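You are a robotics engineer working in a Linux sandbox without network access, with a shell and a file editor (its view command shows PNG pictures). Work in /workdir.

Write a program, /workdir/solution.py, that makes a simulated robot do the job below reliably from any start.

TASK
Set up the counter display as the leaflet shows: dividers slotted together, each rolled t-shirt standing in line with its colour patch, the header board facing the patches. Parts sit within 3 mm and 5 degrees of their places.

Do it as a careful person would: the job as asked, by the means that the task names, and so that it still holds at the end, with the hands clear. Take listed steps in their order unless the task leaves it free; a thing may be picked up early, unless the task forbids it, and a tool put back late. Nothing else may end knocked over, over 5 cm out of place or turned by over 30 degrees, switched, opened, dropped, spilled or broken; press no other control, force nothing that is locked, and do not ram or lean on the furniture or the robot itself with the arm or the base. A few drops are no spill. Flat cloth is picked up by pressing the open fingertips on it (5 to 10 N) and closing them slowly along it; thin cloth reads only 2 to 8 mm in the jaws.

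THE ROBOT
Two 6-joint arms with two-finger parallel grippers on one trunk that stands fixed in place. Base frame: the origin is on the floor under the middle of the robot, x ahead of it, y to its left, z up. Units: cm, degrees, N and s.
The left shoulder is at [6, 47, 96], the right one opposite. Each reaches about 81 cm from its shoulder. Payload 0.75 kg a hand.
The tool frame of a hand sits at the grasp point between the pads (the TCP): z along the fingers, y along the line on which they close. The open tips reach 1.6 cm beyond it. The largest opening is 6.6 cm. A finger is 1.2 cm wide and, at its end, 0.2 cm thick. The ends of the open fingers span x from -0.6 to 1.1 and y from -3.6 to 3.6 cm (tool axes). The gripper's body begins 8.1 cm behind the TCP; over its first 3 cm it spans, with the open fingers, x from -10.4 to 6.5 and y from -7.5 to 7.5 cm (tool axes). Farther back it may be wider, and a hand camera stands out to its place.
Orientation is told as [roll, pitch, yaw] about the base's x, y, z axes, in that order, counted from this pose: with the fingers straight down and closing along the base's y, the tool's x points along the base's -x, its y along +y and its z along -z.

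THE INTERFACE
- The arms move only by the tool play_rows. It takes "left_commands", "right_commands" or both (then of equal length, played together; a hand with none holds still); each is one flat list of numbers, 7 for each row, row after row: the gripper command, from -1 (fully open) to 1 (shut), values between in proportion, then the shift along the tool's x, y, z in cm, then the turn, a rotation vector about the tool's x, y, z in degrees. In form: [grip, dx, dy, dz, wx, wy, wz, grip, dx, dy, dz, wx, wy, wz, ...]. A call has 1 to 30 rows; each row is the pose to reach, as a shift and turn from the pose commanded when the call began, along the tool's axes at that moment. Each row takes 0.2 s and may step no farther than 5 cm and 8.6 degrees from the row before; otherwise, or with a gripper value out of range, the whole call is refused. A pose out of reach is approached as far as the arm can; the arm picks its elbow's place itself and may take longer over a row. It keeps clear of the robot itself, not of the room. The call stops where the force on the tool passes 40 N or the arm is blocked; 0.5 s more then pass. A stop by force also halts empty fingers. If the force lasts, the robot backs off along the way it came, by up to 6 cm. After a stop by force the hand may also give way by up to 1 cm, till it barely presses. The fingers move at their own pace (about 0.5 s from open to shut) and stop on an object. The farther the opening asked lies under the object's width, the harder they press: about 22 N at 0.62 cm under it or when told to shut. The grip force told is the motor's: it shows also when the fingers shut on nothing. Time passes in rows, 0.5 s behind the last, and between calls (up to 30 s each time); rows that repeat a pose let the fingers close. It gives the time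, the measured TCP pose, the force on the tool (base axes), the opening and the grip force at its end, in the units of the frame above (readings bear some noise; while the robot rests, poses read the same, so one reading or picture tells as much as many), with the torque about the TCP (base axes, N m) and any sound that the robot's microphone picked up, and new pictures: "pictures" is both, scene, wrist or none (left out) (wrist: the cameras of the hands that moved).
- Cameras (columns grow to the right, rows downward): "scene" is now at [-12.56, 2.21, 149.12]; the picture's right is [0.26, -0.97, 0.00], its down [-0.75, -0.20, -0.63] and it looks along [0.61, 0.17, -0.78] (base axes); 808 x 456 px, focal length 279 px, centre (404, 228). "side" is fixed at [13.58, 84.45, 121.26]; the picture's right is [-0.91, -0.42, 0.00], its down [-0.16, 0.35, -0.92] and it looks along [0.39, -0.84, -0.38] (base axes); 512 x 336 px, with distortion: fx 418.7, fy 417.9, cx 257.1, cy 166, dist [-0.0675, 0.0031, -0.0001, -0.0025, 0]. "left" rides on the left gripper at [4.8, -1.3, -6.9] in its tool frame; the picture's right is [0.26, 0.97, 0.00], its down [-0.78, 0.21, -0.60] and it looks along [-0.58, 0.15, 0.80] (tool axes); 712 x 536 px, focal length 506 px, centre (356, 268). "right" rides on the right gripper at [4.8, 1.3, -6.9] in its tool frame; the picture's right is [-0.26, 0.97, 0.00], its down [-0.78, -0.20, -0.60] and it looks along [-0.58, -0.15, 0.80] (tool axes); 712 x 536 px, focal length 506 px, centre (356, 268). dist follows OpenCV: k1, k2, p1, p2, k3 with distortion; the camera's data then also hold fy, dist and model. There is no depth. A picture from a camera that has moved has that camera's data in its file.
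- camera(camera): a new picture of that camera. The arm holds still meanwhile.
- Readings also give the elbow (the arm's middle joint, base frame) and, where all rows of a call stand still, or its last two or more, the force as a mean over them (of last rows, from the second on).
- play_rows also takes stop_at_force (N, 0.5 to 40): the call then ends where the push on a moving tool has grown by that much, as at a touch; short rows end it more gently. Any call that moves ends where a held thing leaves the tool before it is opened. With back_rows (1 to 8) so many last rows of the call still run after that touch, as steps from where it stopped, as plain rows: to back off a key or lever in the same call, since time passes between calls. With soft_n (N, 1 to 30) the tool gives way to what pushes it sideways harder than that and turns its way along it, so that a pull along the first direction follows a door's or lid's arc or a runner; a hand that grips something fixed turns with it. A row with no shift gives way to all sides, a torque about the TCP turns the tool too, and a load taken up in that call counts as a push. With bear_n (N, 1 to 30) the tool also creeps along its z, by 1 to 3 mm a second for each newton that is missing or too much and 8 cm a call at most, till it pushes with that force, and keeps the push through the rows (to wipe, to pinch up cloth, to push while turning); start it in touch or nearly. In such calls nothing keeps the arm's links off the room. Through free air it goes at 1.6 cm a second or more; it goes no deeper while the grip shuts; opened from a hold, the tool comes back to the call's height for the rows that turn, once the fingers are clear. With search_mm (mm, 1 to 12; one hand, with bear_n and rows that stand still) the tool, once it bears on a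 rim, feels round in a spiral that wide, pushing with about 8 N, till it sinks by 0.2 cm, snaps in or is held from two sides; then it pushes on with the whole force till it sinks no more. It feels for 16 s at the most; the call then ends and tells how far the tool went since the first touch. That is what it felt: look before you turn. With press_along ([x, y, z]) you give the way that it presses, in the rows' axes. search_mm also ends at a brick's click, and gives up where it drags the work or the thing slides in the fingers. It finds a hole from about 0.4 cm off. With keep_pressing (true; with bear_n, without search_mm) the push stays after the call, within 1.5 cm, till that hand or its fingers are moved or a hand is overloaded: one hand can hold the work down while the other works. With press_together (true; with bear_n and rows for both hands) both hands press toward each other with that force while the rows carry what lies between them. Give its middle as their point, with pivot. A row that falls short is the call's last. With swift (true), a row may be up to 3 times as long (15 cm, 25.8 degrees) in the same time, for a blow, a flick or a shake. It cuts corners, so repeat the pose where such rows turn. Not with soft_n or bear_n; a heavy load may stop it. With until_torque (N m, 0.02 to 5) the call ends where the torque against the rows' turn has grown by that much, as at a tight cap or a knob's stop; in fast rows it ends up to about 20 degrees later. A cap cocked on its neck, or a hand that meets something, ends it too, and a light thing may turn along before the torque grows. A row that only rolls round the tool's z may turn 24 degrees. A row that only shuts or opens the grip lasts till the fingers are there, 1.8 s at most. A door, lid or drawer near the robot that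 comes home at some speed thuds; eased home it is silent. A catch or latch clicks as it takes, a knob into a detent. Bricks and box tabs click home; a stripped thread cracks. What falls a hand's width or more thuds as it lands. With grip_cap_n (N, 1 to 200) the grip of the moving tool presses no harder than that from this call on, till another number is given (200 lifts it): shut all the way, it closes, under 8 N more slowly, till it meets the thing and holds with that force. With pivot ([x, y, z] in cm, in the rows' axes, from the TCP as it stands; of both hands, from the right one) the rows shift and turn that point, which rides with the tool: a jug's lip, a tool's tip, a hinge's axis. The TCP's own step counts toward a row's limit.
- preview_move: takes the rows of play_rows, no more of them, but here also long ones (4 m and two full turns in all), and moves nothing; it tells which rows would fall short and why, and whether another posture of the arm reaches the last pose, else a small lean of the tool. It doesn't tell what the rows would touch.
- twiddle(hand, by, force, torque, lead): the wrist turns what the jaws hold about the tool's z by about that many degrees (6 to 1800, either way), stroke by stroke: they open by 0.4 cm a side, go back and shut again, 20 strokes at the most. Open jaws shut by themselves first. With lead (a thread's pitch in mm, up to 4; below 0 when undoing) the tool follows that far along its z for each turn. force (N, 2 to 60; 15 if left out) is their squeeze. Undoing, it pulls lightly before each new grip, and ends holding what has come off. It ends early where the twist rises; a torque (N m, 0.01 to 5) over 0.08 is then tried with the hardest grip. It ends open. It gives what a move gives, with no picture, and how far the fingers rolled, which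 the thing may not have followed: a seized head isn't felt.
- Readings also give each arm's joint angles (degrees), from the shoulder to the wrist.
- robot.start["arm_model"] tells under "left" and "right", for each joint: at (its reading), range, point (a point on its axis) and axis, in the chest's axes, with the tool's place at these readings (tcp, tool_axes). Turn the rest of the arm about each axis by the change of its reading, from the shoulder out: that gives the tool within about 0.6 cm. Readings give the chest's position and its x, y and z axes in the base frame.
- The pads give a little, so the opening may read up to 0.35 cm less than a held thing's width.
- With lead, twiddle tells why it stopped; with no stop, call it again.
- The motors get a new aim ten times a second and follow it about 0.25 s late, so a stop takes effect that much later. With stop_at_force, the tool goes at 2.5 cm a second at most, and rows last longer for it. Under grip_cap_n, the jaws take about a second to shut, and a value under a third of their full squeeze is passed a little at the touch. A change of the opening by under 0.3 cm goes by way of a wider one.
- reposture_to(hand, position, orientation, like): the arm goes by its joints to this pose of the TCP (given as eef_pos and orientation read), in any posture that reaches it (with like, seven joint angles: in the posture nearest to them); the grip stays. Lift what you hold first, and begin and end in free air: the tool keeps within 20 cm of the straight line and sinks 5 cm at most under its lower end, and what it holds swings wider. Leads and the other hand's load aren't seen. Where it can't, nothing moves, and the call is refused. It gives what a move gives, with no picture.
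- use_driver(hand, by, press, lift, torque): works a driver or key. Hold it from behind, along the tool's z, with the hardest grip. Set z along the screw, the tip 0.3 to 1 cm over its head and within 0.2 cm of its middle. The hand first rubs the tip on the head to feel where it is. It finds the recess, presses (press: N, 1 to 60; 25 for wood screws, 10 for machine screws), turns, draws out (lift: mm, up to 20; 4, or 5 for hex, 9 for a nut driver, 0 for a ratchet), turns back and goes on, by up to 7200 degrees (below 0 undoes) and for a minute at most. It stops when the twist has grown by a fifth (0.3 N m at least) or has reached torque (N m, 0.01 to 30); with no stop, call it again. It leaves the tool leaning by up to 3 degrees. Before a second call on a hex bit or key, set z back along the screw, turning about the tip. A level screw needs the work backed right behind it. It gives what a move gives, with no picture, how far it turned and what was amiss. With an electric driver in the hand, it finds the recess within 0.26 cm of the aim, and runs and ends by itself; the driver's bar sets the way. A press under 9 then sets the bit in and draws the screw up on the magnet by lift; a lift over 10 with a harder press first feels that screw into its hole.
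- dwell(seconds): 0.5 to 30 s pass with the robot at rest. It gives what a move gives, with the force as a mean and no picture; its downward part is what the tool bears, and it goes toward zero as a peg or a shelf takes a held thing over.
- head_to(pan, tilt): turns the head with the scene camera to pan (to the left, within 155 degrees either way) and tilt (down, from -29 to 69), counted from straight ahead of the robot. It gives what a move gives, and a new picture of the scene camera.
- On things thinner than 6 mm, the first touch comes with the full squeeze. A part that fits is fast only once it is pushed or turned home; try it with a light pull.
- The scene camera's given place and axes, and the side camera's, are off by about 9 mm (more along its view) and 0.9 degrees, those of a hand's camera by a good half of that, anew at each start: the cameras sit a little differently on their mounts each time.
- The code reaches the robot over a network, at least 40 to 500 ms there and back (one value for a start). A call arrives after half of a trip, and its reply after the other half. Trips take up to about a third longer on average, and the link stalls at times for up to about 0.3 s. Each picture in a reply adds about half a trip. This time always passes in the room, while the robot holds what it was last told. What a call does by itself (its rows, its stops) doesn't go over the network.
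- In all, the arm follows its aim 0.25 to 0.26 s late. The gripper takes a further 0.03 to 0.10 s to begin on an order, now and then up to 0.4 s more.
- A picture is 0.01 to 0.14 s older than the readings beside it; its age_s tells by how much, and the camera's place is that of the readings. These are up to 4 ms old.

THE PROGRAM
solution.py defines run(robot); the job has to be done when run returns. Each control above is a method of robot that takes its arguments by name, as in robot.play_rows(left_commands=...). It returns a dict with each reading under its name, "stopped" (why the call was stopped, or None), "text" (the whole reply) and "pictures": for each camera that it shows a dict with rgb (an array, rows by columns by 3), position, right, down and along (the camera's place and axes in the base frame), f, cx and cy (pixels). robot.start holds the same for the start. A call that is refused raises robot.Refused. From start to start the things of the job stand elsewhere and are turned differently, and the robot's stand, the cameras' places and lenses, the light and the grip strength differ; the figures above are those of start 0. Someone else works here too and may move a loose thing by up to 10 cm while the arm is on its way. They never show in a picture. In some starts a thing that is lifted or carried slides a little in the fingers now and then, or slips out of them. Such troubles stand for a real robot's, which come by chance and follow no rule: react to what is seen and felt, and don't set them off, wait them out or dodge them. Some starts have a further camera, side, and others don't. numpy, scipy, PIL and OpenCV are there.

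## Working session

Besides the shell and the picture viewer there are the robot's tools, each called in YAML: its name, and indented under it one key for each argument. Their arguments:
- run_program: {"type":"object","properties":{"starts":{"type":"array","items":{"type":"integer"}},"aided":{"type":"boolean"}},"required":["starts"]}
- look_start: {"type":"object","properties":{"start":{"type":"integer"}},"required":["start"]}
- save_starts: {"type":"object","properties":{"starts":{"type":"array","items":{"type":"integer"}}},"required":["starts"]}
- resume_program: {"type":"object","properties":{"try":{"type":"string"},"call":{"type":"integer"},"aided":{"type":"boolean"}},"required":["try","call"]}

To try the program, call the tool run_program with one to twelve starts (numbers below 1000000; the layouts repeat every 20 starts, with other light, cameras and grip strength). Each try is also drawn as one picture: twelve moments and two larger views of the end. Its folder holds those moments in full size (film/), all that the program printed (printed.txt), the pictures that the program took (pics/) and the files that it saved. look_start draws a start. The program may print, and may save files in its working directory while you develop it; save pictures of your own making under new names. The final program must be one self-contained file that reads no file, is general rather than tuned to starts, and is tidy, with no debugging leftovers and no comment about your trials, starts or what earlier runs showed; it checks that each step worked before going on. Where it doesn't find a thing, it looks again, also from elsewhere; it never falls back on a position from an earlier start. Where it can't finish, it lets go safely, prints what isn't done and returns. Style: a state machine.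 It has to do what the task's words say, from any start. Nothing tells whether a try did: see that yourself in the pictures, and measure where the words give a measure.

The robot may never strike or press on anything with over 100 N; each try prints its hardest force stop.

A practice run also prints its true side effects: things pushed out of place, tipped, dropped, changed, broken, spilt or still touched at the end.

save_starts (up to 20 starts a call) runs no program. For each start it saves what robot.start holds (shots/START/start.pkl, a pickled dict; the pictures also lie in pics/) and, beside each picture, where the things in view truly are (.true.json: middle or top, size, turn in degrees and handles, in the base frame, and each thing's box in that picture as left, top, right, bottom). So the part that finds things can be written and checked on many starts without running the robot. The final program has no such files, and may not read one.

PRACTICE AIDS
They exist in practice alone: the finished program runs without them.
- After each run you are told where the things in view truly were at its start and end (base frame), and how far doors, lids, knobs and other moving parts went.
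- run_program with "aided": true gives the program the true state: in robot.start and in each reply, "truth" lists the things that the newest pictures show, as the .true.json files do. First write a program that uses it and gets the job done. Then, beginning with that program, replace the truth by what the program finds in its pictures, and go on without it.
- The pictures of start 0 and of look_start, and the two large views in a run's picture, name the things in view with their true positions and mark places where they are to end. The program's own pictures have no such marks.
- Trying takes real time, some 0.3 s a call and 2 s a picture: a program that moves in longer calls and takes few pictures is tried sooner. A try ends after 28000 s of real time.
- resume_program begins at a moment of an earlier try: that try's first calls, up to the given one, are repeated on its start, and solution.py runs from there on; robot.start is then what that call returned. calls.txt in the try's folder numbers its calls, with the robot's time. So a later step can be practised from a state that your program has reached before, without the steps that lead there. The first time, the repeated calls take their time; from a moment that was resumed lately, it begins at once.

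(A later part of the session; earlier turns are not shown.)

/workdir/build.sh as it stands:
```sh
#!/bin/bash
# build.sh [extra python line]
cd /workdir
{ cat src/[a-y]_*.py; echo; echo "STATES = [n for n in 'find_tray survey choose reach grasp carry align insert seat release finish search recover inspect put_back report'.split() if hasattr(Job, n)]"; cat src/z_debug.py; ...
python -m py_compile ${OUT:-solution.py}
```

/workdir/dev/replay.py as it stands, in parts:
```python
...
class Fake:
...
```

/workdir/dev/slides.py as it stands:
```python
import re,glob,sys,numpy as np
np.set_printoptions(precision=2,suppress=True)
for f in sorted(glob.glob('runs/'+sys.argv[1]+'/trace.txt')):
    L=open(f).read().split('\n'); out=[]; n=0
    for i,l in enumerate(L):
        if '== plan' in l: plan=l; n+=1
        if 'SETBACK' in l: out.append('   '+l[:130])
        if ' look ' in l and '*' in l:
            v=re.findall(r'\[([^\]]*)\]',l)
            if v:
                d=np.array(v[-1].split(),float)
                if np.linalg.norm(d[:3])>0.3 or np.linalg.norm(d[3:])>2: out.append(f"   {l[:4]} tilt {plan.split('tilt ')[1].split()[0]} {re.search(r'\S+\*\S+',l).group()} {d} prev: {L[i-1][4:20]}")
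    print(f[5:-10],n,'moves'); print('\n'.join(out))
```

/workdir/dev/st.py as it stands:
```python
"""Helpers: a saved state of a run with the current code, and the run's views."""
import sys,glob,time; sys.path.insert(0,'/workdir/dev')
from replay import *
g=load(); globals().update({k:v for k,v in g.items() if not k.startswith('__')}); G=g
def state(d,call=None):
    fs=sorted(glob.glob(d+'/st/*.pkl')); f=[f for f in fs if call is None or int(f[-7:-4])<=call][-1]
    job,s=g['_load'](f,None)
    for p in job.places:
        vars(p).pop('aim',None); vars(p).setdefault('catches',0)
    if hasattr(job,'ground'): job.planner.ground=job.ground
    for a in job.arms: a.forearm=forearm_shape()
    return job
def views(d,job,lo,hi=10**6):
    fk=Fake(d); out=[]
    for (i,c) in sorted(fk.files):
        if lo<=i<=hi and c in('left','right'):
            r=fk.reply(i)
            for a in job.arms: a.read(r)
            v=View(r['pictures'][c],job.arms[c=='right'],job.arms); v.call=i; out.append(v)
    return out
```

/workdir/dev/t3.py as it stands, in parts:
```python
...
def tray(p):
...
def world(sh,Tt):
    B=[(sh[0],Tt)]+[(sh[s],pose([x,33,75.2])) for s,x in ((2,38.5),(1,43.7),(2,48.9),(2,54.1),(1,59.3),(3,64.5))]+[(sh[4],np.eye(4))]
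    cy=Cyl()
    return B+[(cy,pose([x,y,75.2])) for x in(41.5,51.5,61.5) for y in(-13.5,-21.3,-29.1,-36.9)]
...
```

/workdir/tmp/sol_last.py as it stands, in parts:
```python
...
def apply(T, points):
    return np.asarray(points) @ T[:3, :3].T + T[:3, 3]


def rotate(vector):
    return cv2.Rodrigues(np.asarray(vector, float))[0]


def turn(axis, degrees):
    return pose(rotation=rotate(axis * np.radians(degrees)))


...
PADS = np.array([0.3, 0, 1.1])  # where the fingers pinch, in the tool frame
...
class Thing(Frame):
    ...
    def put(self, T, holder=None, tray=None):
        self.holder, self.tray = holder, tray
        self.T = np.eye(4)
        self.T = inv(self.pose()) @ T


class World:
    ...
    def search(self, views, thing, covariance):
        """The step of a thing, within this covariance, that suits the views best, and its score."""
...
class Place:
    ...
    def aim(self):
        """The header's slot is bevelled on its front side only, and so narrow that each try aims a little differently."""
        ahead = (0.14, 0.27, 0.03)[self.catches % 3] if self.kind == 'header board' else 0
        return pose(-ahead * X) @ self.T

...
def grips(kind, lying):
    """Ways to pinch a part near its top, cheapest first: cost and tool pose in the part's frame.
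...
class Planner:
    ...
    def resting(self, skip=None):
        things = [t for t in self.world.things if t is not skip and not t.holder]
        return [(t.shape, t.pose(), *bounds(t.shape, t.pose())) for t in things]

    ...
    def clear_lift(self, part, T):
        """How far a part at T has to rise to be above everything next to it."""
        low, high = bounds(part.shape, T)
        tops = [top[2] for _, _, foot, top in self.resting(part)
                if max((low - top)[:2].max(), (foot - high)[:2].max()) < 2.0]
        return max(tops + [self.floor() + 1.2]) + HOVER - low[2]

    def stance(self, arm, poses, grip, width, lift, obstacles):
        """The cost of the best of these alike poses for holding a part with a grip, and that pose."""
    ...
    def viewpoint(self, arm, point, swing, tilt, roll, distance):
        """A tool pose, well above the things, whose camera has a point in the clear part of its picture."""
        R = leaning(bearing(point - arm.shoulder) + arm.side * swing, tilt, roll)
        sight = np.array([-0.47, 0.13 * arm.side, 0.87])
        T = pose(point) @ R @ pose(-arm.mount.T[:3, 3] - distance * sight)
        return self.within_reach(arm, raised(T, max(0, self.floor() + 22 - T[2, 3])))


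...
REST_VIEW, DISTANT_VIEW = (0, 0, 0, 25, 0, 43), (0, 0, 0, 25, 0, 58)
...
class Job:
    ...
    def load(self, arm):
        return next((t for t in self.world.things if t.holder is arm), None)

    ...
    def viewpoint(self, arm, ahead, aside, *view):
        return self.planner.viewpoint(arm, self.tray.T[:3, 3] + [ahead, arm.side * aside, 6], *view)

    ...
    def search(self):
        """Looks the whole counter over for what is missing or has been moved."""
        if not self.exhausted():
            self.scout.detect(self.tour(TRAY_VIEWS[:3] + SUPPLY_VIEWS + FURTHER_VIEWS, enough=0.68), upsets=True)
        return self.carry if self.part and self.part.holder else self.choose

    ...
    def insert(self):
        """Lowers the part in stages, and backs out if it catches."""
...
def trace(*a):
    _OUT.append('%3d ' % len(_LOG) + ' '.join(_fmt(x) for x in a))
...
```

View /workdir/runs/018_start77/film.png

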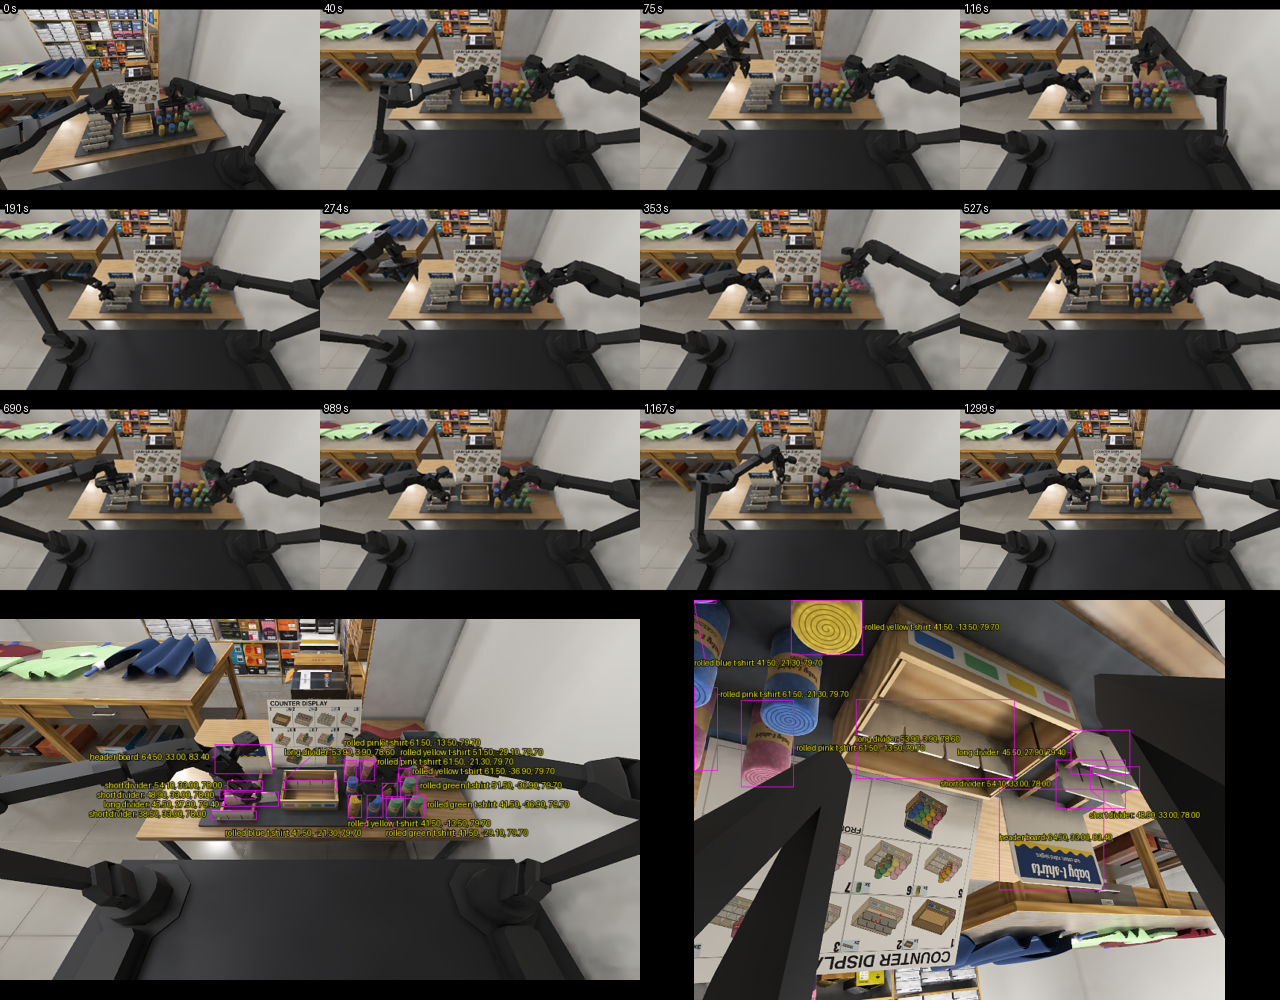

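View /workdir/runs/018_start80/film.png

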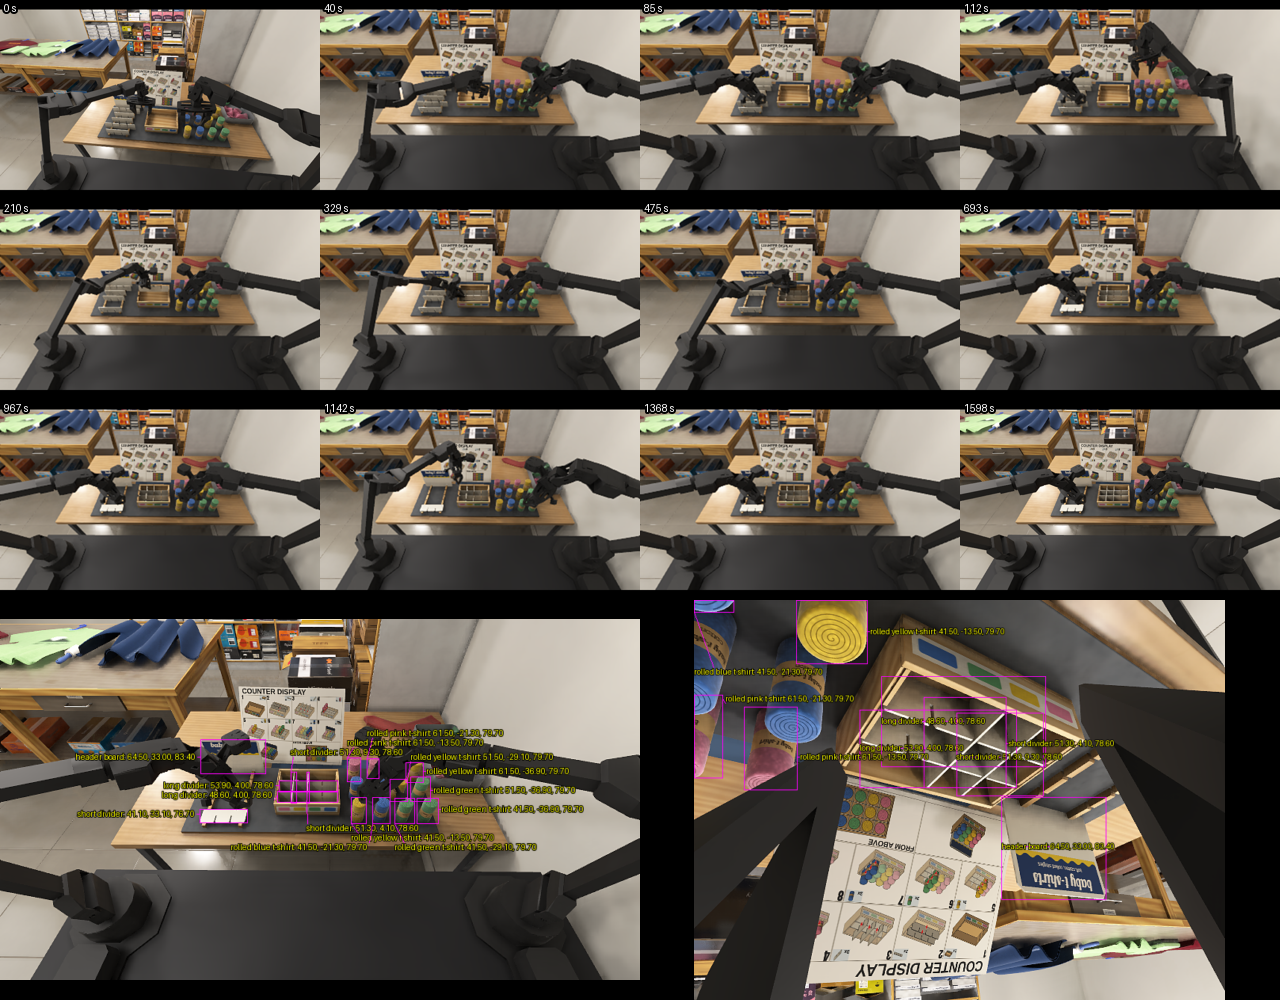

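```bash
cd /workdir; cat > tmp/slips2.py <<'E'
import pickle,sys,re,glob,os,numpy as np,collections
np.set_printoptions(precision=1,suppress=True,linewidth=200)
N=collections.Counter()
for d in sorted(glob.glob('runs/0*')):
    if not os.path.exists(d+'/log.pkl') or d[5:8] in('011','012','015','016') or d[5:8]<'009': continue
    start,log=pickle.load(open(d+'/log.pkl','rb'))
    plans=[(int(l[:3]),l) for l in open(d+'/trace.txt') if '== plan' in l]
    for n,l in plans: N[l.split()[4][:2]]+=1
    for i,(nm,k,r) in enumerate(log):
        if r.get('stopped'):
            h='left' if 'left_commands' in k else 'right'; pl=[l for n,l in plans if n<=i]
            rows=np.reshape(k.get(h+'_commands',[0]*7),(-1,7)); p=pl[-1] if pl else ''
            print(d[5:],i+1,r['stopped'][11:18],r['stopped'][30:50],len(rows),p.split()[4] if p else '', 'n',len(pl), re.search(r'tilt \d+ grip \[.*?\]',p)[0] if p else '', np.array(log[i-1][2].get(h+'_eef_pos')),'->',np.array(r.get(h+'_eef_pos')),log[i-1][2].get(h+'_width'),log[i-1][2].get(h+'_grip_force'),'t',log[i-1][2]['time_s'],r['time_s'])
print(N)
E
python tmp/slips2.py; python dev/slides.py '01[478]*' | cut -c1-170 | grep -v SETBACK
```

```text
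010_start37 390 row 8 (  the held thing left 26 t-3 n 18 tilt 32 grip [-0.33 0.00 8.19] [ 51.1 -13.9  85.6] -> [ 51.  -13.7  95. ] 4.27 30.9 t 1376.5 1378.9
010_start44 418 row 5 ( the held thing left  29 he n 20 tilt 65 grip [-0.00 4.37 15.64] [64.8 37.8 93.9] -> [64.2 37.7 97.8] 0.22 21.5 t 1433.0 1434.7
013_start45 32 purpose  28 lo n 1 tilt 25 grip [-0.00 2.69 4.12] [43.7 35.5 82.1] -> [43.9 35.3 87.9] 0.2 33.1 t 191.8 195.7
013_start45 279 purpose  30 t-0 n 11 tilt 40 grip [-0.48 0.00 8.14] [ 61.3 -14.1  86.2] -> [ 60.4 -12.8  95.8] 4.23 33.1 t 1236.8 1241.3
013_start45 333 purpose  27 t-1 n 13 tilt 36 grip [-0.40 0.00 8.17] [ 41.3 -12.8  85.3] -> [53.3  2.9 95. ] 4.22 32.3 t 1511.0 1517.0
013_start45 445 row 11  : the held thing lef 30 t-2 n 18 tilt 28 grip [-0.25 0.00 8.21] [ 41.5 -29.4  86.2] -> [ 42.  -28.5  95.5] 4.2 33.3 t 1982.0 1985.1
013_start46 327 purpose  25 t-1 n 13 tilt 32 grip [-0.33 0.00 8.19] [ 50.8 -29.1  85.7] -> [ 50.9 -29.1  95. ] 4.26 27.0 t 1449.2 1453.4
013_start46 498 purpose  29 he n 21 tilt 55 grip [-0.00 4.73 14.78] [65.2 38.6 93.8] -> [ 64.4  38.5 100. ] 0.21 27.0 t 2170.0 2173.7
013_start47 85 purpose  19 sh n 3 tilt 10 grip [0.00 -0.60 4.14] [49.  32.4 82.2] -> [49.1 32.4 85.8] 0.21 32.6 t 393.3 396.1
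013_start47 370 purpose  30 t-2 n 16 tilt 28 grip [-0.25 0.00 8.21] [ 41.5 -29.5  86. ] -> [ 45.8 -16.1  96.1] 4.19 33.0 t 1456.6 1461.9
013_start48 175 purpose  25 t-0 n 6 tilt 8 grip [0.14 0.00 7.43] [ 61.6 -29.4  85. ] -> [ 52.4 -18.6  93.9] 4.25 33.2 t 729.8 735.0
013_start48 452 row 17  : the held thing lef 24 t-3 n 20 tilt 20 grip [-0.09 0.00 8.24] [ 41.4 -21.7  85.7] -> [45.2 -7.1 94.3] 4.22 33.4 t 1700.5 1704.5
013_start49 132 purpose  18 sh n 5 tilt 25 grip [-0.00 -4.19 4.12] [ 30.7 -12.7 102.1] -> [ 30.6 -12.8 106.5] 6.59 0.0 t 578.0 580.8
013_start49 223 purpose  24 t-0 n 9 tilt 8 grip [0.14 0.00 8.23] [38.8  0.2 85.9] -> [38.8  0.1 95.3] 4.24 22.2 t 903.4 907.2
013_start49 316 purpose  7 t-1 n 13 tilt 36 grip [-0.40 0.00 8.17] [ 61.1 -37.4  85.9] -> [ 61.  -37.3  95.2] 4.28 21.5 t 1294.1 1297.6
013_start49 422 purpose  7 t-2 n 18 tilt 20 grip [-0.09 0.00 8.24] [ 41.3 -36.6  85.9] -> [ 41.2 -36.7  95.1] 4.26 22.2 t 1722.5 1726.1
013_start49 493 row 10  : the held thing lef 27 t-3 n 21 tilt 20 grip [-0.09 0.00 8.24] [ 51.2 -21.1  85.9] -> [ 51.2 -20.4  95. ] 4.28 22.0 t 2034.4 2037.1
013_start50 397 purpose  24 t-3 n 18 tilt 20 grip [-0.09 0.00 8.24] [ 51.7 -21.5  85.9] -> [ 51.4 -12.5  95.7] 4.22 33.0 t 1417.3 1422.2
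013_start51 84 purpose  19 sh n 3 tilt 10 grip [0.00 -0.60 4.14] [49.  32.5 82. ] -> [49.  32.5 87.2] 0.21 32.7 t 395.2 398.2
013_start51 314 purpose  7 t-1 n 13 tilt 40 grip [-0.48 0.00 8.14] [ 60.9 -36.8  85.5] -> [ 60.9 -36.9  94.5] 4.19 33.3 t 1295.6 1299.4
013_start51 457 purpose  27 t-3 n 20 tilt 20 grip [-0.09 0.00 8.24] [ 51.4 -20.9  85.9] -> [ 51.6 -11.   95.4] 4.19 32.9 t 1848.2 1853.3
013_start52 32 purpose  28 lo n 1 tilt 25 grip [-0.00 2.69 4.12] [44.1 35.6 82.2] -> [44.2 35.2 88. ] 0.2 33.3 t 187.8 191.4
013_start52 147 purpose  20 sh n 5 tilt 15 grip [0.00 -4.49 4.14] [48.9 37.5 82.1] -> [48.9 37.5 86.1] 0.2 33.2 t 723.5 726.5
013_start52 207 purpose  18 sh n 7 tilt 25 grip [-0.00 -4.19 4.12] [ 29.1 -13.5 103.2] -> [ 28.9 -13.5 111.2] 6.6 0.1 t 1016.5 1020.1
013_start52 443 purpose  22 t-3 n 19 tilt 28 grip [-0.25 0.00 8.21] [ 51.8 -13.9  86.3] -> [56.4 -4.3 96.5] 4.26 33.1 t 1851.1 1856.8
014_start54 401 row 9 (  the held thing left 26 t-2 n 18 tilt 40 grip [-0.48 0.00 8.14] [ 51.7 -36.9  86.2] -> [ 51.5 -36.7  95.4] 4.26 28.2 t 1805.0 1808.1
014_start55 32 row 16   the held thing left 28 lo n 1 tilt 25 grip [-0.00 2.19 4.12] [43.9 35.4 82.3] -> [49.4 19.7 87.7] 0.19 25.9 t 183.6 187.6
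014_start57 134 row 13   the held thing left 21 sh n 5 tilt 25 grip [-0.00 -4.19 4.12] [54.8 37.3 82.8] -> [55.1 34.2 93.5] 0.22 24.4 t 615.4 619.0
014_start57 352 row 9 (  the held thing left 25 t-1 n 15 tilt 32 grip [-0.33 0.00 8.19] [ 51.6 -29.4  86.1] -> [ 51.6 -29.1  95.5] 4.25 25.1 t 1498.1 1500.8
014_start57 404 row 9 (  the held thing left 9 t-2 n 17 tilt 36 grip [-0.40 0.00 8.17] [ 51.5 -37.2  83.6] -> [ 51.5 -37.3  86.3] 4.22 24.9 t 1753.8 1756.4
014_start61 201 row 9 (  the held thing left 23 t-0 n 8 tilt 12 grip [0.06 0.00 7.44] [ 61.5 -20.6  85.4] -> [ 61.1 -20.4  94.8] 4.21 32.8 t 879.5 882.2
014_start63 31 row 10   the held thing left 28 lo n 1 tilt 25 grip [-0.00 2.19 4.12] [43.6 35.2 82. ] -> [44.5 33.5 87.6] 0.22 22.2 t 181.7 184.4
014_start63 68 row 16   the held thing left 28 lo n 2 tilt 25 grip [-0.00 2.19 4.12] [43.7 35.3 82. ] -> [50.  17.5 86.9] 0.19 21.9 t 384.6 388.6
017_start65 261 row 10   the held thing left 27 t-1 n 11 tilt 36 grip [-0.40 0.00 8.17] [ 41.5 -12.9  85.5] -> [ 41.1 -11.4  96.8] 4.24 20.2 t 1089.0 1091.7
017_start72 335 row 10  : the held thing lef 30 t-2 n 15 tilt 28 grip [-0.25 0.00 8.21] [ 42.  -29.5  86.4] -> [ 42.2 -29.2  96.6] 4.21 23.8 t 1488.3 1491.3
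017_start74 243 row 14  : the held thing lef 29 t-0 n 10 tilt 40 grip [-0.48 0.00 8.14] [ 61.4 -14.1  85.9] -> [58.1 -9.3 96. ] 4.26 29.2 t 1041.9 1045.5
017_start75 274 row 10  : the held thing lef 29 t-0 n 10 tilt 40 grip [-0.48 0.00 8.14] [ 61.8 -14.4  86.5] -> [ 61.5 -14.1  96.9] 4.25 33.1 t 1284.8 1287.7
018_start77 32 row 19   the held thing left 24 lo n 1 tilt 25 grip [-0.00 2.69 4.12] [44.2 35.8 82.6] -> [49.4 20.1 95.1] 0.2 30.8 t 191.2 196.1
018_start78 237 row 9 ( the held thing left  13 t-0 n 9 tilt 8 grip [0.14 0.00 8.23] [38.4  0.1 83.4] -> [38.4  0.1 90.3] 4.26 33.2 t 993.4 995.9
018_start80 118 row 15   the held thing left 22 sh n 4 tilt 15 grip [0.00 -4.49 4.14] [38.5 37.5 82.2] -> [40.3 34.9 96.2] 0.24 23.7 t 542.2 546.1
018_start82 174 row 11  : the held thing lef 26 t-0 n 6 tilt 8 grip [0.14 0.00 7.43] [ 61.4 -29.   85.4] -> [ 61.  -28.6  95.6] 4.25 33.0 t 787.5 790.7
Counter({'t-': 824, 'sh': 178, 'lo': 129, 'he': 54})
014_start53 20 moves
014_start54 25 moves
   202  tilt 40 t-0*:0.83/36 [-0.12 -0.   -0.02  0.01 -2.12  0.03] prev:  look 199 r cam 
   550  tilt 60 he*:0.90/243 [ 0.52 -0.02 -0.33  0.01  2.17  0.02] prev: carry -> align t
014_start55 4 moves
   168  tilt 20 lo*:0.61/211 [ 0.88  0.04  1.01 -0.7   7.78  0.23] prev: carry -> align t
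   177  tilt 20 lo*:0.66/220 [-0.36  0.03  1.63 -0.16  7.56  0.1 ] prev: carry -> align t
   197  tilt 20 lo*:0.62/210 [ 0.83  0.02  0.75 -0.81  7.06  0.1 ] prev: carry -> align t
014_start56 21 moves
014_start57 24 moves
   112  tilt 15 sh*:0.88/127 [ 0.94 -0.01  1.   -0.03 10.03  0.12] prev: carry -> align t
   175  tilt 25 sh*:0.88/57 [ 0.26 -0.    0.12  0.06  3.73  0.19] prev: STAND BY right 4
   387  tilt 32 t-1*:0.82/82 [ 0.07 -0.01  0.38 -0.02 -0.5   0.01] prev: carry -> align t
014_start58 21 moves
014_start59 20 moves
    55  tilt 45 lo*:0.92/204 [ 0.55  0.01  0.1  -0.11  4.18  0.15] prev: carry -> align t
014_start60 20 moves

014_start61 21 moves
    53  tilt 45 lo*:0.89/204 [ 0.45 -0.   -0.01  0.08  2.83  0.29] prev: carry -> align t
014_start62 21 moves
014_start63 4 moves
   141  tilt 45 lo*:0.90/192 [ 0.3   0.03  0.12 -0.24  2.89  0.09] prev:   settle [0.02 -
014_start64 1 moves
    34  tilt 25 lo*:0.63/186 [-5.59  0.03 -5.99 -0.04 -0.27 -0.24] prev:  look 34 r cam 0
017_start65 21 moves
    33  tilt 25 lo*:0.85/188 [ 0.34  0.01  0.23 -0.31  3.88 -0.05] prev: carry -> align t
    88  tilt 10 sh*:0.85/152 [-0.01 -0.01  0.47  0.23 -1.03 -0.04] prev: carry -> align t
   225  tilt 8 t-0*:0.86/85 [ 0.28  0.02  0.12  0.05  0.36 -0.01] prev: STAND BY right 4
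   408  tilt 28 t-3*:0.95/87 [ 0.18 -0.01  0.54 -0.05 -0.36  0.02] prev: carry -> align t
   470  tilt 65 he*:0.92/155 [ 1.71  0.    0.33 -0.96  0.54  0.12] prev: carry -> align t
017_start66 22 moves
   362  tilt 40 t-2*:0.76/59 [-0.06 -0.    0.05  0.02 -2.01 -0.04] prev:   settle [-0.06 
   479  tilt 55 he*:0.89/157 [-0.26  0.03  0.21 -0.12 -1.36  0.02] prev:   settle [-0.07 
017_start67 20 moves
    59  tilt 45 lo*:0.73/205 [ -1.93   0.03  -0.27   0.06 -15.05   0.16] prev:  look 59 r cam 0
    59  tilt 45 lo*:0.74/205 [ 1.97  0.03  0.58  0.01 14.9   0.25] prev:  look 59 r cam 0
   113  tilt 15 sh*:0.87/149 [ 0.22  0.    0.16 -0.04  2.67 -0.08] prev: carry -> align t
   137  tilt 25 sh*:0.85/129 [ 0.13 -0.01  0.17  0.33  2.64  0.46] prev: STAND BY right 4
   225  tilt 8 t-0*:0.79/86 [ 0.33 -0.01  0.19 -0.11  2.73  0.03] prev: STAND BY right 4
017_start68 20 moves
   139  tilt 30 sh*:0.75/88 [ 0.19 -0.    0.11  0.03  2.38 -0.08] prev: STAND BY right 4
   139  tilt 30 sh*:0.75/88 [ 0.2  -0.    0.11  0.03  2.41 -0.08] prev:  look 139 r cam 
   139  tilt 30 sh*:0.75/88 [ -1.05  -0.    -0.26  -0.03 -12.52  -0.09] prev:  look 139 r cam 
   139  tilt 30 sh*:0.75/88 [ 1.31 -0.    0.78  0.04 17.37 -0.08] prev:  look 139 r cam 
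   139  tilt 30 sh*:0.75/88 [ -2.35   0.    -0.26  -0.07 -27.53   0.03] prev:  look 139 r cam 
017_start69 21 moves
   193  tilt 16 t-0*:0.65/83 [ -1.69   0.01   0.79  -0.02 -15.43  -0.08] prev:  look 193 r cam 
   193  tilt 16 t-0*:0.64/83 [ 1.82  0.   -0.36 -0.   14.47  0.06] prev:  look 193 r cam 
   193  tilt 16 t-0*:0.65/83 [ -3.1    0.     2.    -0.11 -30.4   -0.2 ] prev:  look 193 r cam 
   341  tilt 36 t-2*:0.81/83 [ 0.11 -0.04 -0.09 -0.02  2.2   0.02] prev: carry -> align t
017_start70 21 moves
017_start71 20 moves

017_start72 21 moves
    34  tilt 25 lo*:0.78/190 [ 0.19  0.02  0.13 -0.65  2.88 -0.08] prev: carry -> align t
   111  tilt 15 sh*:0.87/149 [ 0.29  0.    0.28 -0.1   4.61 -0.07] prev: carry -> align t
017_start73 20 moves
   194  tilt 16 t-0*:0.76/84 [ -1.92   0.01   0.65  -0.19 -15.28  -0.1 ] prev:  look 194 r cam 
   288  tilt 40 t-1*:0.92/85 [ 0.65 -0.    0.75 -0.09 -0.19  0.08] prev: carry -> align t
017_start74 22 moves
   117  tilt 15 sh*:0.83/86 [ 0.21 -0.04  0.14  0.22  2.89  0.26] prev:   settle [-0.07 
017_start75 22 moves
    59  tilt 25 lo*:0.78/166 [ 0.18  0.02  0.2  -0.75  1.9  -0.12] prev: carry -> align t
   221  tilt 16 t-0*:0.78/86 [ 0.12  0.02  0.29 -0.04 -0.15  0.01] prev: STAND BY right 4
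   407  tilt 28 t-2*:0.93/84 [ 0.09 -0.01  0.29 -0.02  0.04  0.01] prev: carry -> align t
   525  tilt 60 he*:0.90/165 [ 0.05  0.03 -0.31  0.9  -1.07  0.28] prev: carry -> align t
017_start76 20 moves
   135  tilt 25 sh*:0.68/125 [ -1.16   0.    -0.54  -0.08 -14.69   0.09] prev:  look 135 r cam 
   135  tilt 25 sh*:0.68/125 [ 1.15  0.    0.67 -0.1  15.25  0.08] prev:  look 135 r cam 
018_start77 2 moves
018_start78 21 moves
    95  tilt 10 sh*:0.84/152 [ 0.02  0.    0.46 -0.38 -1.32 -0.07] prev: carry -> align t
   147  tilt 25 sh*:0.81/128 [ 0.19 -0.02  0.13  0.31  2.46  0.3 ] prev: STAND BY right 4
018_start79 21 moves
    32  tilt 25 lo*:0.79/196 [ 0.83  0.    0.79 -0.54  5.65  0.26] prev: carry -> align t
   189  tilt 16 t-0*:0.74/84 [ -1.96   0.     0.72  -0.14 -16.25   0.02] prev:  look 189 r cam 
   189  tilt 16 t-0*:0.75/84 [ 1.64  0.   -0.4  -0.17 13.66 -0.03] prev:  look 189 r cam 
018_start80 5 moves
    59  tilt 45 lo*:0.87/206 [ 0.95  0.    0.5  -0.04  4.18 -0.04] prev: carry -> align t
018_start81 20 moves
   133  tilt 30 sh*:0.73/91 [ -1.28  -0.01  -0.21   0.17 -15.02   0.2 ] prev:  look 133 r cam 
   133  tilt 30 sh*:0.73/91 [ 1.13 -0.01  0.76  0.13 14.83  0.32] prev:  look 133 r cam 
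018_start82 22 moves
   141  tilt 25 sh*:0.91/127 [ 0.28 -0.01  0.16  0.21  4.56  0.18] prev: STAND BY right 4
   319  tilt 40 t-1*:0.82/83 [-0.12 -0.03  0.09 -0.08 -2.02  0.05] prev: carry -> align t
   395  tilt 24 t-2*:0.92/86 [ 0.16  0.01  0.52 -0.07 -0.02  0.03] prev: carry -> align t
   444  tilt 24 t-3*:0.86/86 [ 0.06 -0.01  0.32 -0.06 -0.07  0.03] prev: carry -> align t
018_start83 20 moves

018_start84 20 moves
   193  tilt 16 t-0*:0.71/84 [ -1.73  -0.01   0.67  -0.05 -15.06  -0.15] prev:  look 193 r cam 
   193  tilt 16 t-0*:0.73/84 [ 1.87 -0.   -0.32 -0.01 14.84  0.  ] prev:  look 193 r cam 
   193  tilt 16 t-0*:0.73/84 [ -3.21  -0.     1.84   0.09 -29.95   0.04] prev:  look 193 r cam 
018_start85 20 moves
    54  tilt 45 lo*:0.89/205 [ 0.58  0.01  0.11 -0.13  4.53  0.14] prev: carry -> align t
   431  tilt 60 he*:0.95/150 [ 0.61 -0.02 -0.43 -0.56  3.39 -0.12] prev: carry -> align t
018_start86 20 moves
   150  tilt 25 sh*:0.87/38 [ 0.27 -0.01  0.11  0.03  3.64  0.13] prev:   settle [0.07 -
   194  tilt 8 t-0*:0.99/68 [ 0.34  0.04 -0.08 -0.23  0.92  0.04] prev: carry -> align t
018_start87 20 moves
018_start88 20 moves
```

```bash
cd /workdir; cat tmp/mont.py; cat tmp/droptest2.py; python - <<'E'
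import sys; sys.path.insert(0,'dev')
from replay import *
ims=[]
for d,lo in (('018_start77',34),('018_start80',118),('014_start55',33),('014_start63',150)):
    fk=Fake('runs/'+d); ks=[k for k in sorted(fk.files) if k[0]>lo and k[1]=='left'][:10]
    print(d,ks)
    row=[cv2.rotate(cv2.imread(fk.files[k]),cv2.ROTATE_180) for k in (ks[3],ks[5],ks[6])]
    ims.append(np.hstack(row))
cv2.imwrite('tmp/m.png',cv2.resize(np.vstack(ims),None,fx=.85,fy=.85,interpolation=cv2.INTER_AREA))
E
```

```text
import sys,cv2,numpy as np,os
# mont.py out cols scale rot files...
out=sys.argv[1]; cols=int(sys.argv[2]); sc=float(sys.argv[3]); rot=int(sys.argv[4])
ims=[]
for f in sys.argv[5:]:
    im=cv2.imread(f)
    if rot: im=cv2.rotate(im,cv2.ROTATE_180)
    im=cv2.resize(im,None,fx=sc,fy=sc,interpolation=cv2.INTER_AREA if sc<1 else cv2.INTER_CUBIC)
    cv2.putText(im,os.path.basename(f)[:-4],(5,16),0,.55,(0,0,255),2)
    ims.append(im)
H=max(i.shape[0] for i in ims);W=max(i.shape[1] for i in ims)
ims=[cv2.copyMakeBorder(i,0,H-i.shape[0],0,W-i.shape[1],0) for i in ims]
while len(ims)%cols: ims.append(np.zeros_like(ims[0]))
cv2.imwrite(out,np.vstack([np.hstack(ims[i:i+cols]) for i in range(0,len(ims),cols)]))
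_rng = np.random.default_rng()
def DROP(job):
    if job.place.setbacks or getattr(job.move, 'tested', 0): return None
    job.move.tested = 1
    kind = job.part.kind
    if _rng.random() > {'t-shirt': 0.17, 'header board': 0.4}.get(kind, 0.15): return None
    return int(_rng.integers(3, 14) if kind == 't-shirt' else _rng.integers(0, 2) if kind == 'header board' else _rng.integers(0, 4))
018_start77 [(38, 'left'), (39, 'left'), (41, 'left'), (43, 'left'), (44, 'left'), (45, 'left'), (46, 'left'), (47, 'left'), (49, 'left'), (50, 'left')]
018_start80 [(122, 'left'), (123, 'left'), (125, 'left'), (126, 'left'), (127, 'left'), (128, 'left'), (129, 'left'), (130, 'left'), (132, 'left'), (133, 'left')]
014_start55 [(38, 'left'), (39, 'left'), (41, 'left'), (42, 'left'), (43, 'left'), (44, 'left'), (45, 'left'), (46, 'left'), (48, 'left'), (49, 'left')]
014_start63 [(154, 'left'), (155, 'left'), (157, 'left'), (158, 'left'), (159, 'left'), (160, 'left'), (161, 'left'), (162, 'left'), (164, 'left'), (165, 'left')]
```

View /workdir/tmp/m.png

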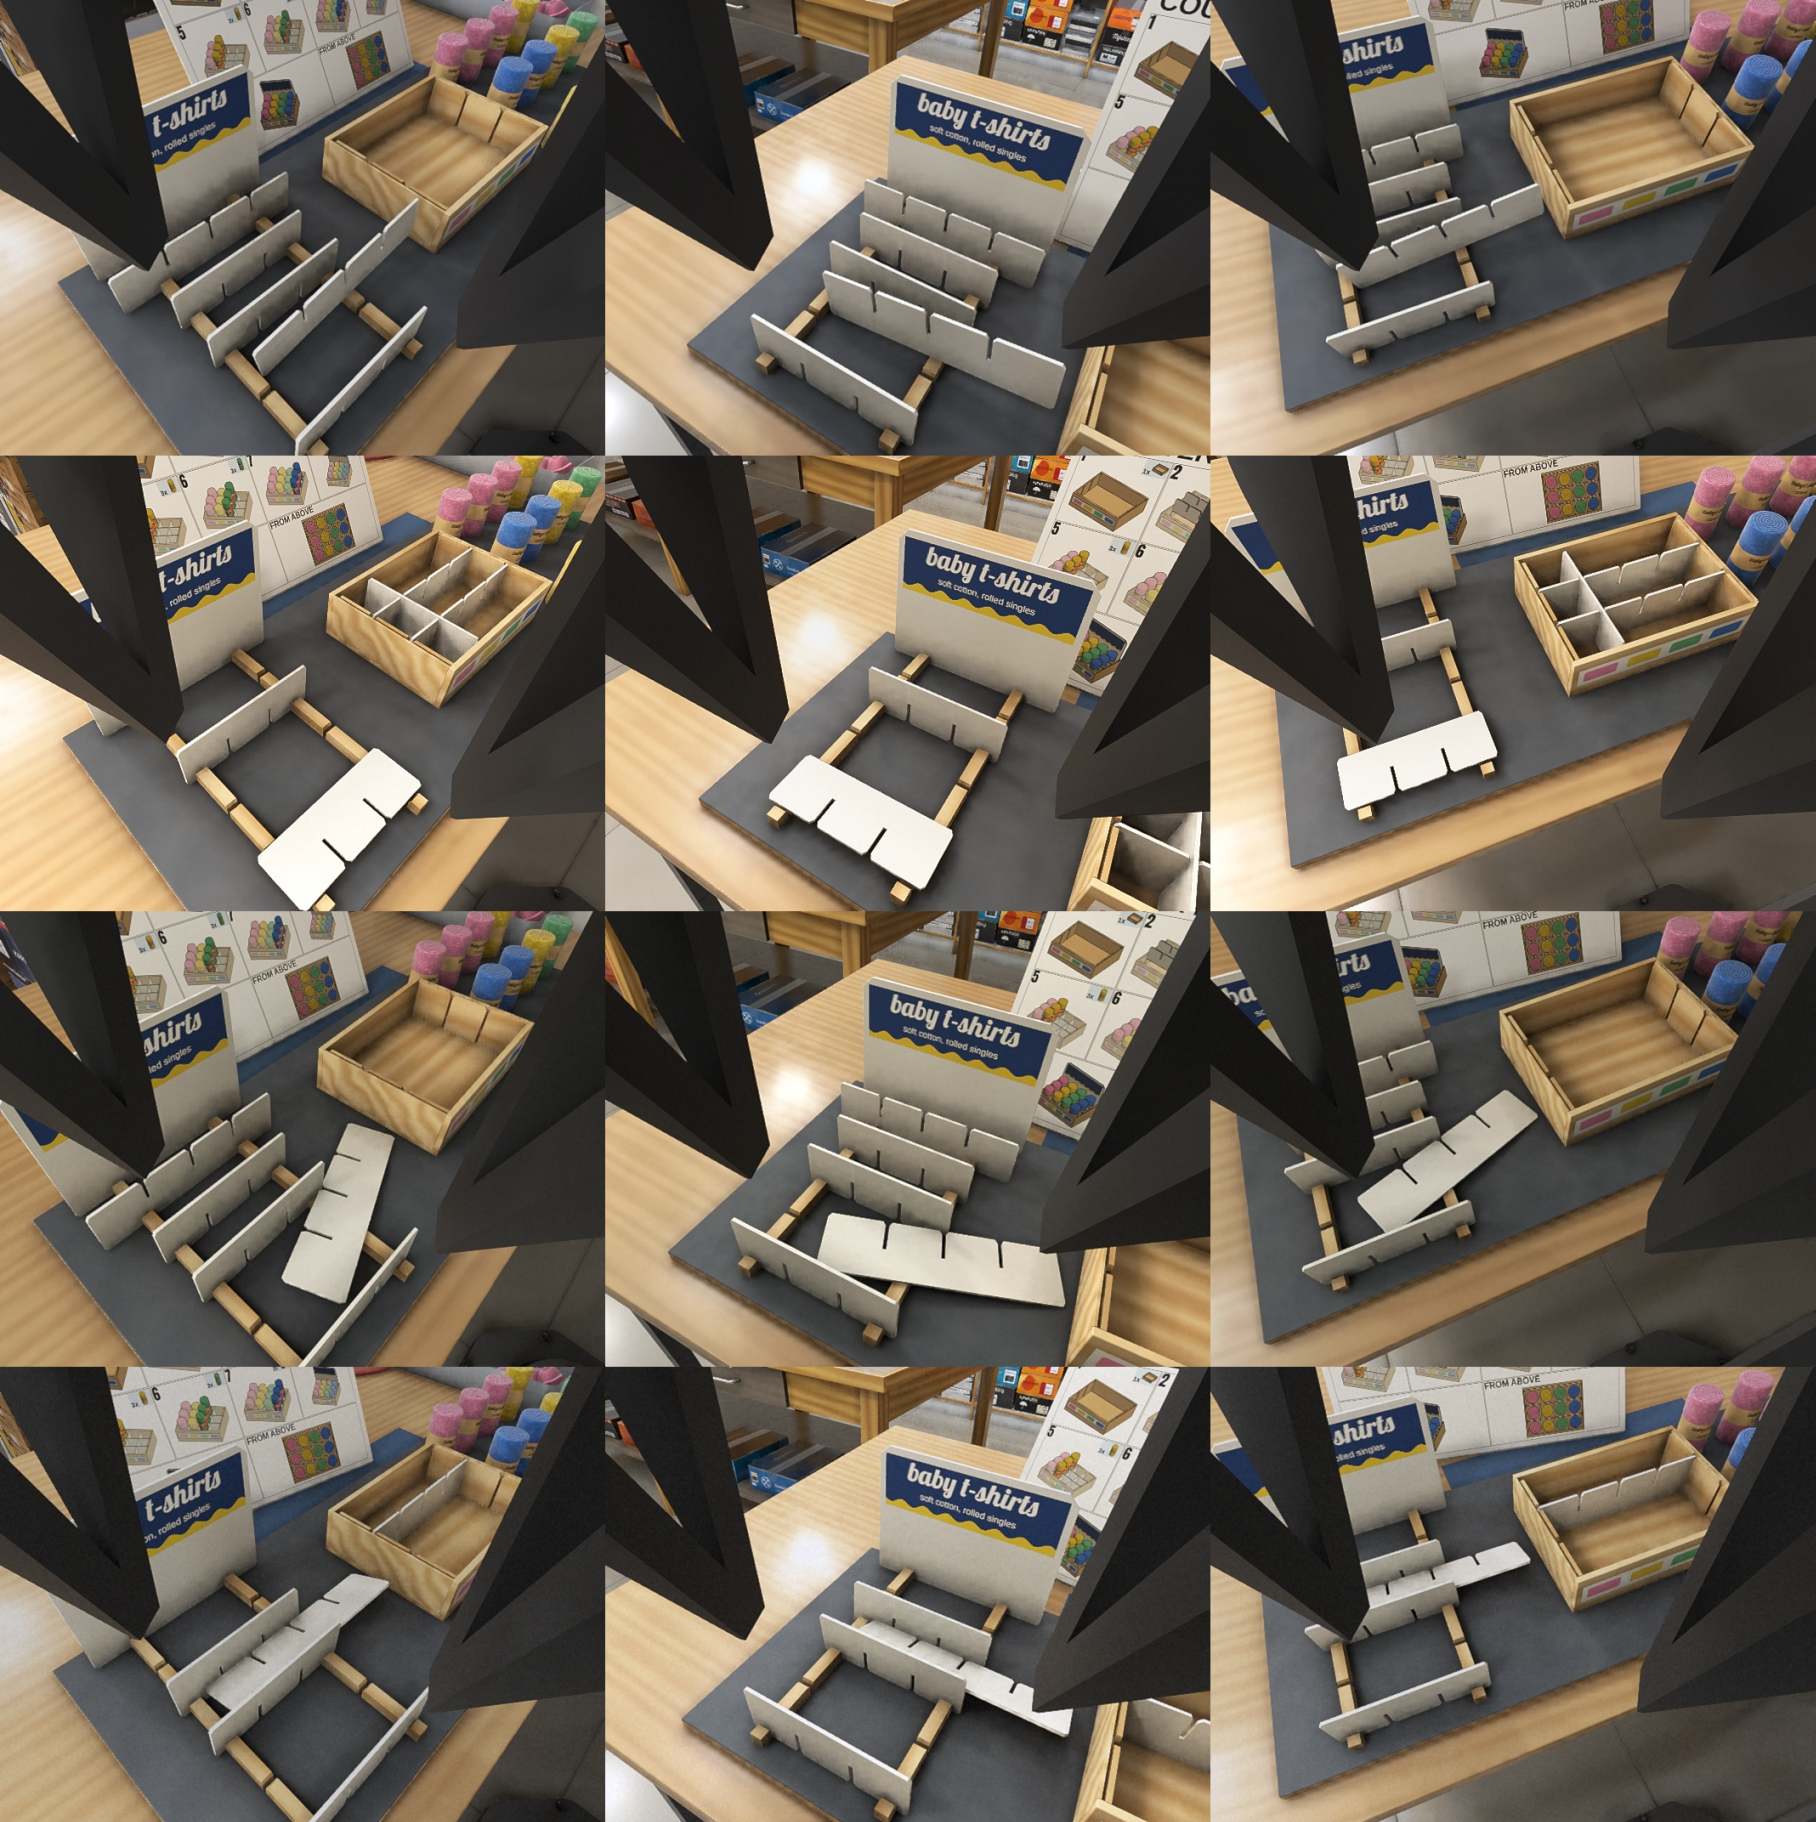

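```bash
cd /workdir; cat > tmp/right.py <<'E'
import sys; sys.path.insert(0,'/workdir/dev')
from st import *
job=state('runs/018_start80',30); pl=job.planner
for p in job.places[:5]:
    target=job.tray.T@p.aim(); part=next(t for t in job.world.things if t.kind==p.kind and not t.tray)
    for arm in job.arms:
        obstacles=pl.resting(part); res=[]; t0=time.time()
        for cost,grip in grips(p.kind,False):
            if res and cost>min(r[0] for r in res)+3: break
            extra,T=pl.stance(arm,[target,target@turn(Z,180)],grip,1.1,pl.clear_lift(part,target),obstacles)
            if T is not None: res.append((cost+extra,np.degrees(np.arccos(-grip[2,2])),apply(grip,PADS)[1:]))
        res.sort(key=lambda r:r[0]); print(p,arm.name,len(res),[(round(r[0],1),round(r[1]),r[2]) for r in res[:2]],'%.1fs'%(time.time()-t0))
    part.put(target,tray=job.tray)
for a in job.arms: print(a.name,job.viewpoint(a,*REST_VIEW)[:3,3],job.viewpoint(a,*DISTANT_VIEW)[:3,3],a.shoulder,np.degrees(a.limits).T)
E
time python tmp/right.py
```

```text
long divider at (2.4, 0.0) in the tray left 334 [(np.float64(2.4), 25, array([-2.5,  3. ])), (np.float64(2.4), 25, array([2.5, 3. ]))] 4.7s
long divider at (2.4, 0.0) in the tray right 18 [(np.float64(11.7), 35, array([3.5, 4. ])), (np.float64(11.7), 35, array([-3.5,  4. ]))] 8.2s
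long divider at (-2.9, 0.0) in the tray left 382 [(np.float64(1.3), 15, array([1., 3.])), (np.float64(1.3), 15, array([-1.,  3.]))] 4.2s
long divider at (-2.9, 0.0) in the tray right 278 [(np.float64(2.6), 30, array([3.5, 3. ])), (np.float64(2.6), 30, array([-3.5,  3. ]))] 4.7s
short divider at (-0.2, 5.3) in the tray left 246 [(np.float64(1.1), 10, array([-0.5,  3. ])), (np.float64(1.1), 10, array([0.5, 3. ]))] 4.3s
short divider at (-0.2, 5.3) in the tray right 0 [] 0.9s
short divider at (-0.2, 0.0) in the tray left 228 [(np.float64(2.4), 15, array([4.5, 3. ])), (np.float64(2.4), 15, array([-4.5,  3. ]))] 4.9s
short divider at (-0.2, 0.0) in the tray right 54 [(np.float64(6.9), 35, array([4. , 3.5])), (np.float64(6.9), 35, array([-4. ,  3.5]))] 4.7s
short divider at (-0.2, -5.3) in the tray left 96 [(np.float64(4.5), 25, array([-4.,  3.])), (np.float64(4.5), 25, array([4., 3.]))] 4.9s
short divider at (-0.2, -5.3) in the tray right 178 [(np.float64(3.0), 15, array([4.5, 3. ])), (np.float64(3.0), 15, array([-4.5,  3. ]))] 5.3s
left [ 29.21  19.02 101.68] [ 19.21  25.77 110.53] [ 6.01 46.99 96.01] [[-175. -104.    2. -175. -105. -175.]
 [ 175.   70.  178.  175.  126.  175.]]
right [ 30.68 -13.07 101.6 ] [ 21.28 -20.64 110.45] [  6.01 -47.01  96.01] [[-175. -104.    2. -175. -105. -175.]
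 [ 175.   70.  178.  175.  126.  175.]]
real	0m47.617s
user	0m47.590s
sys	0m0.080s
```

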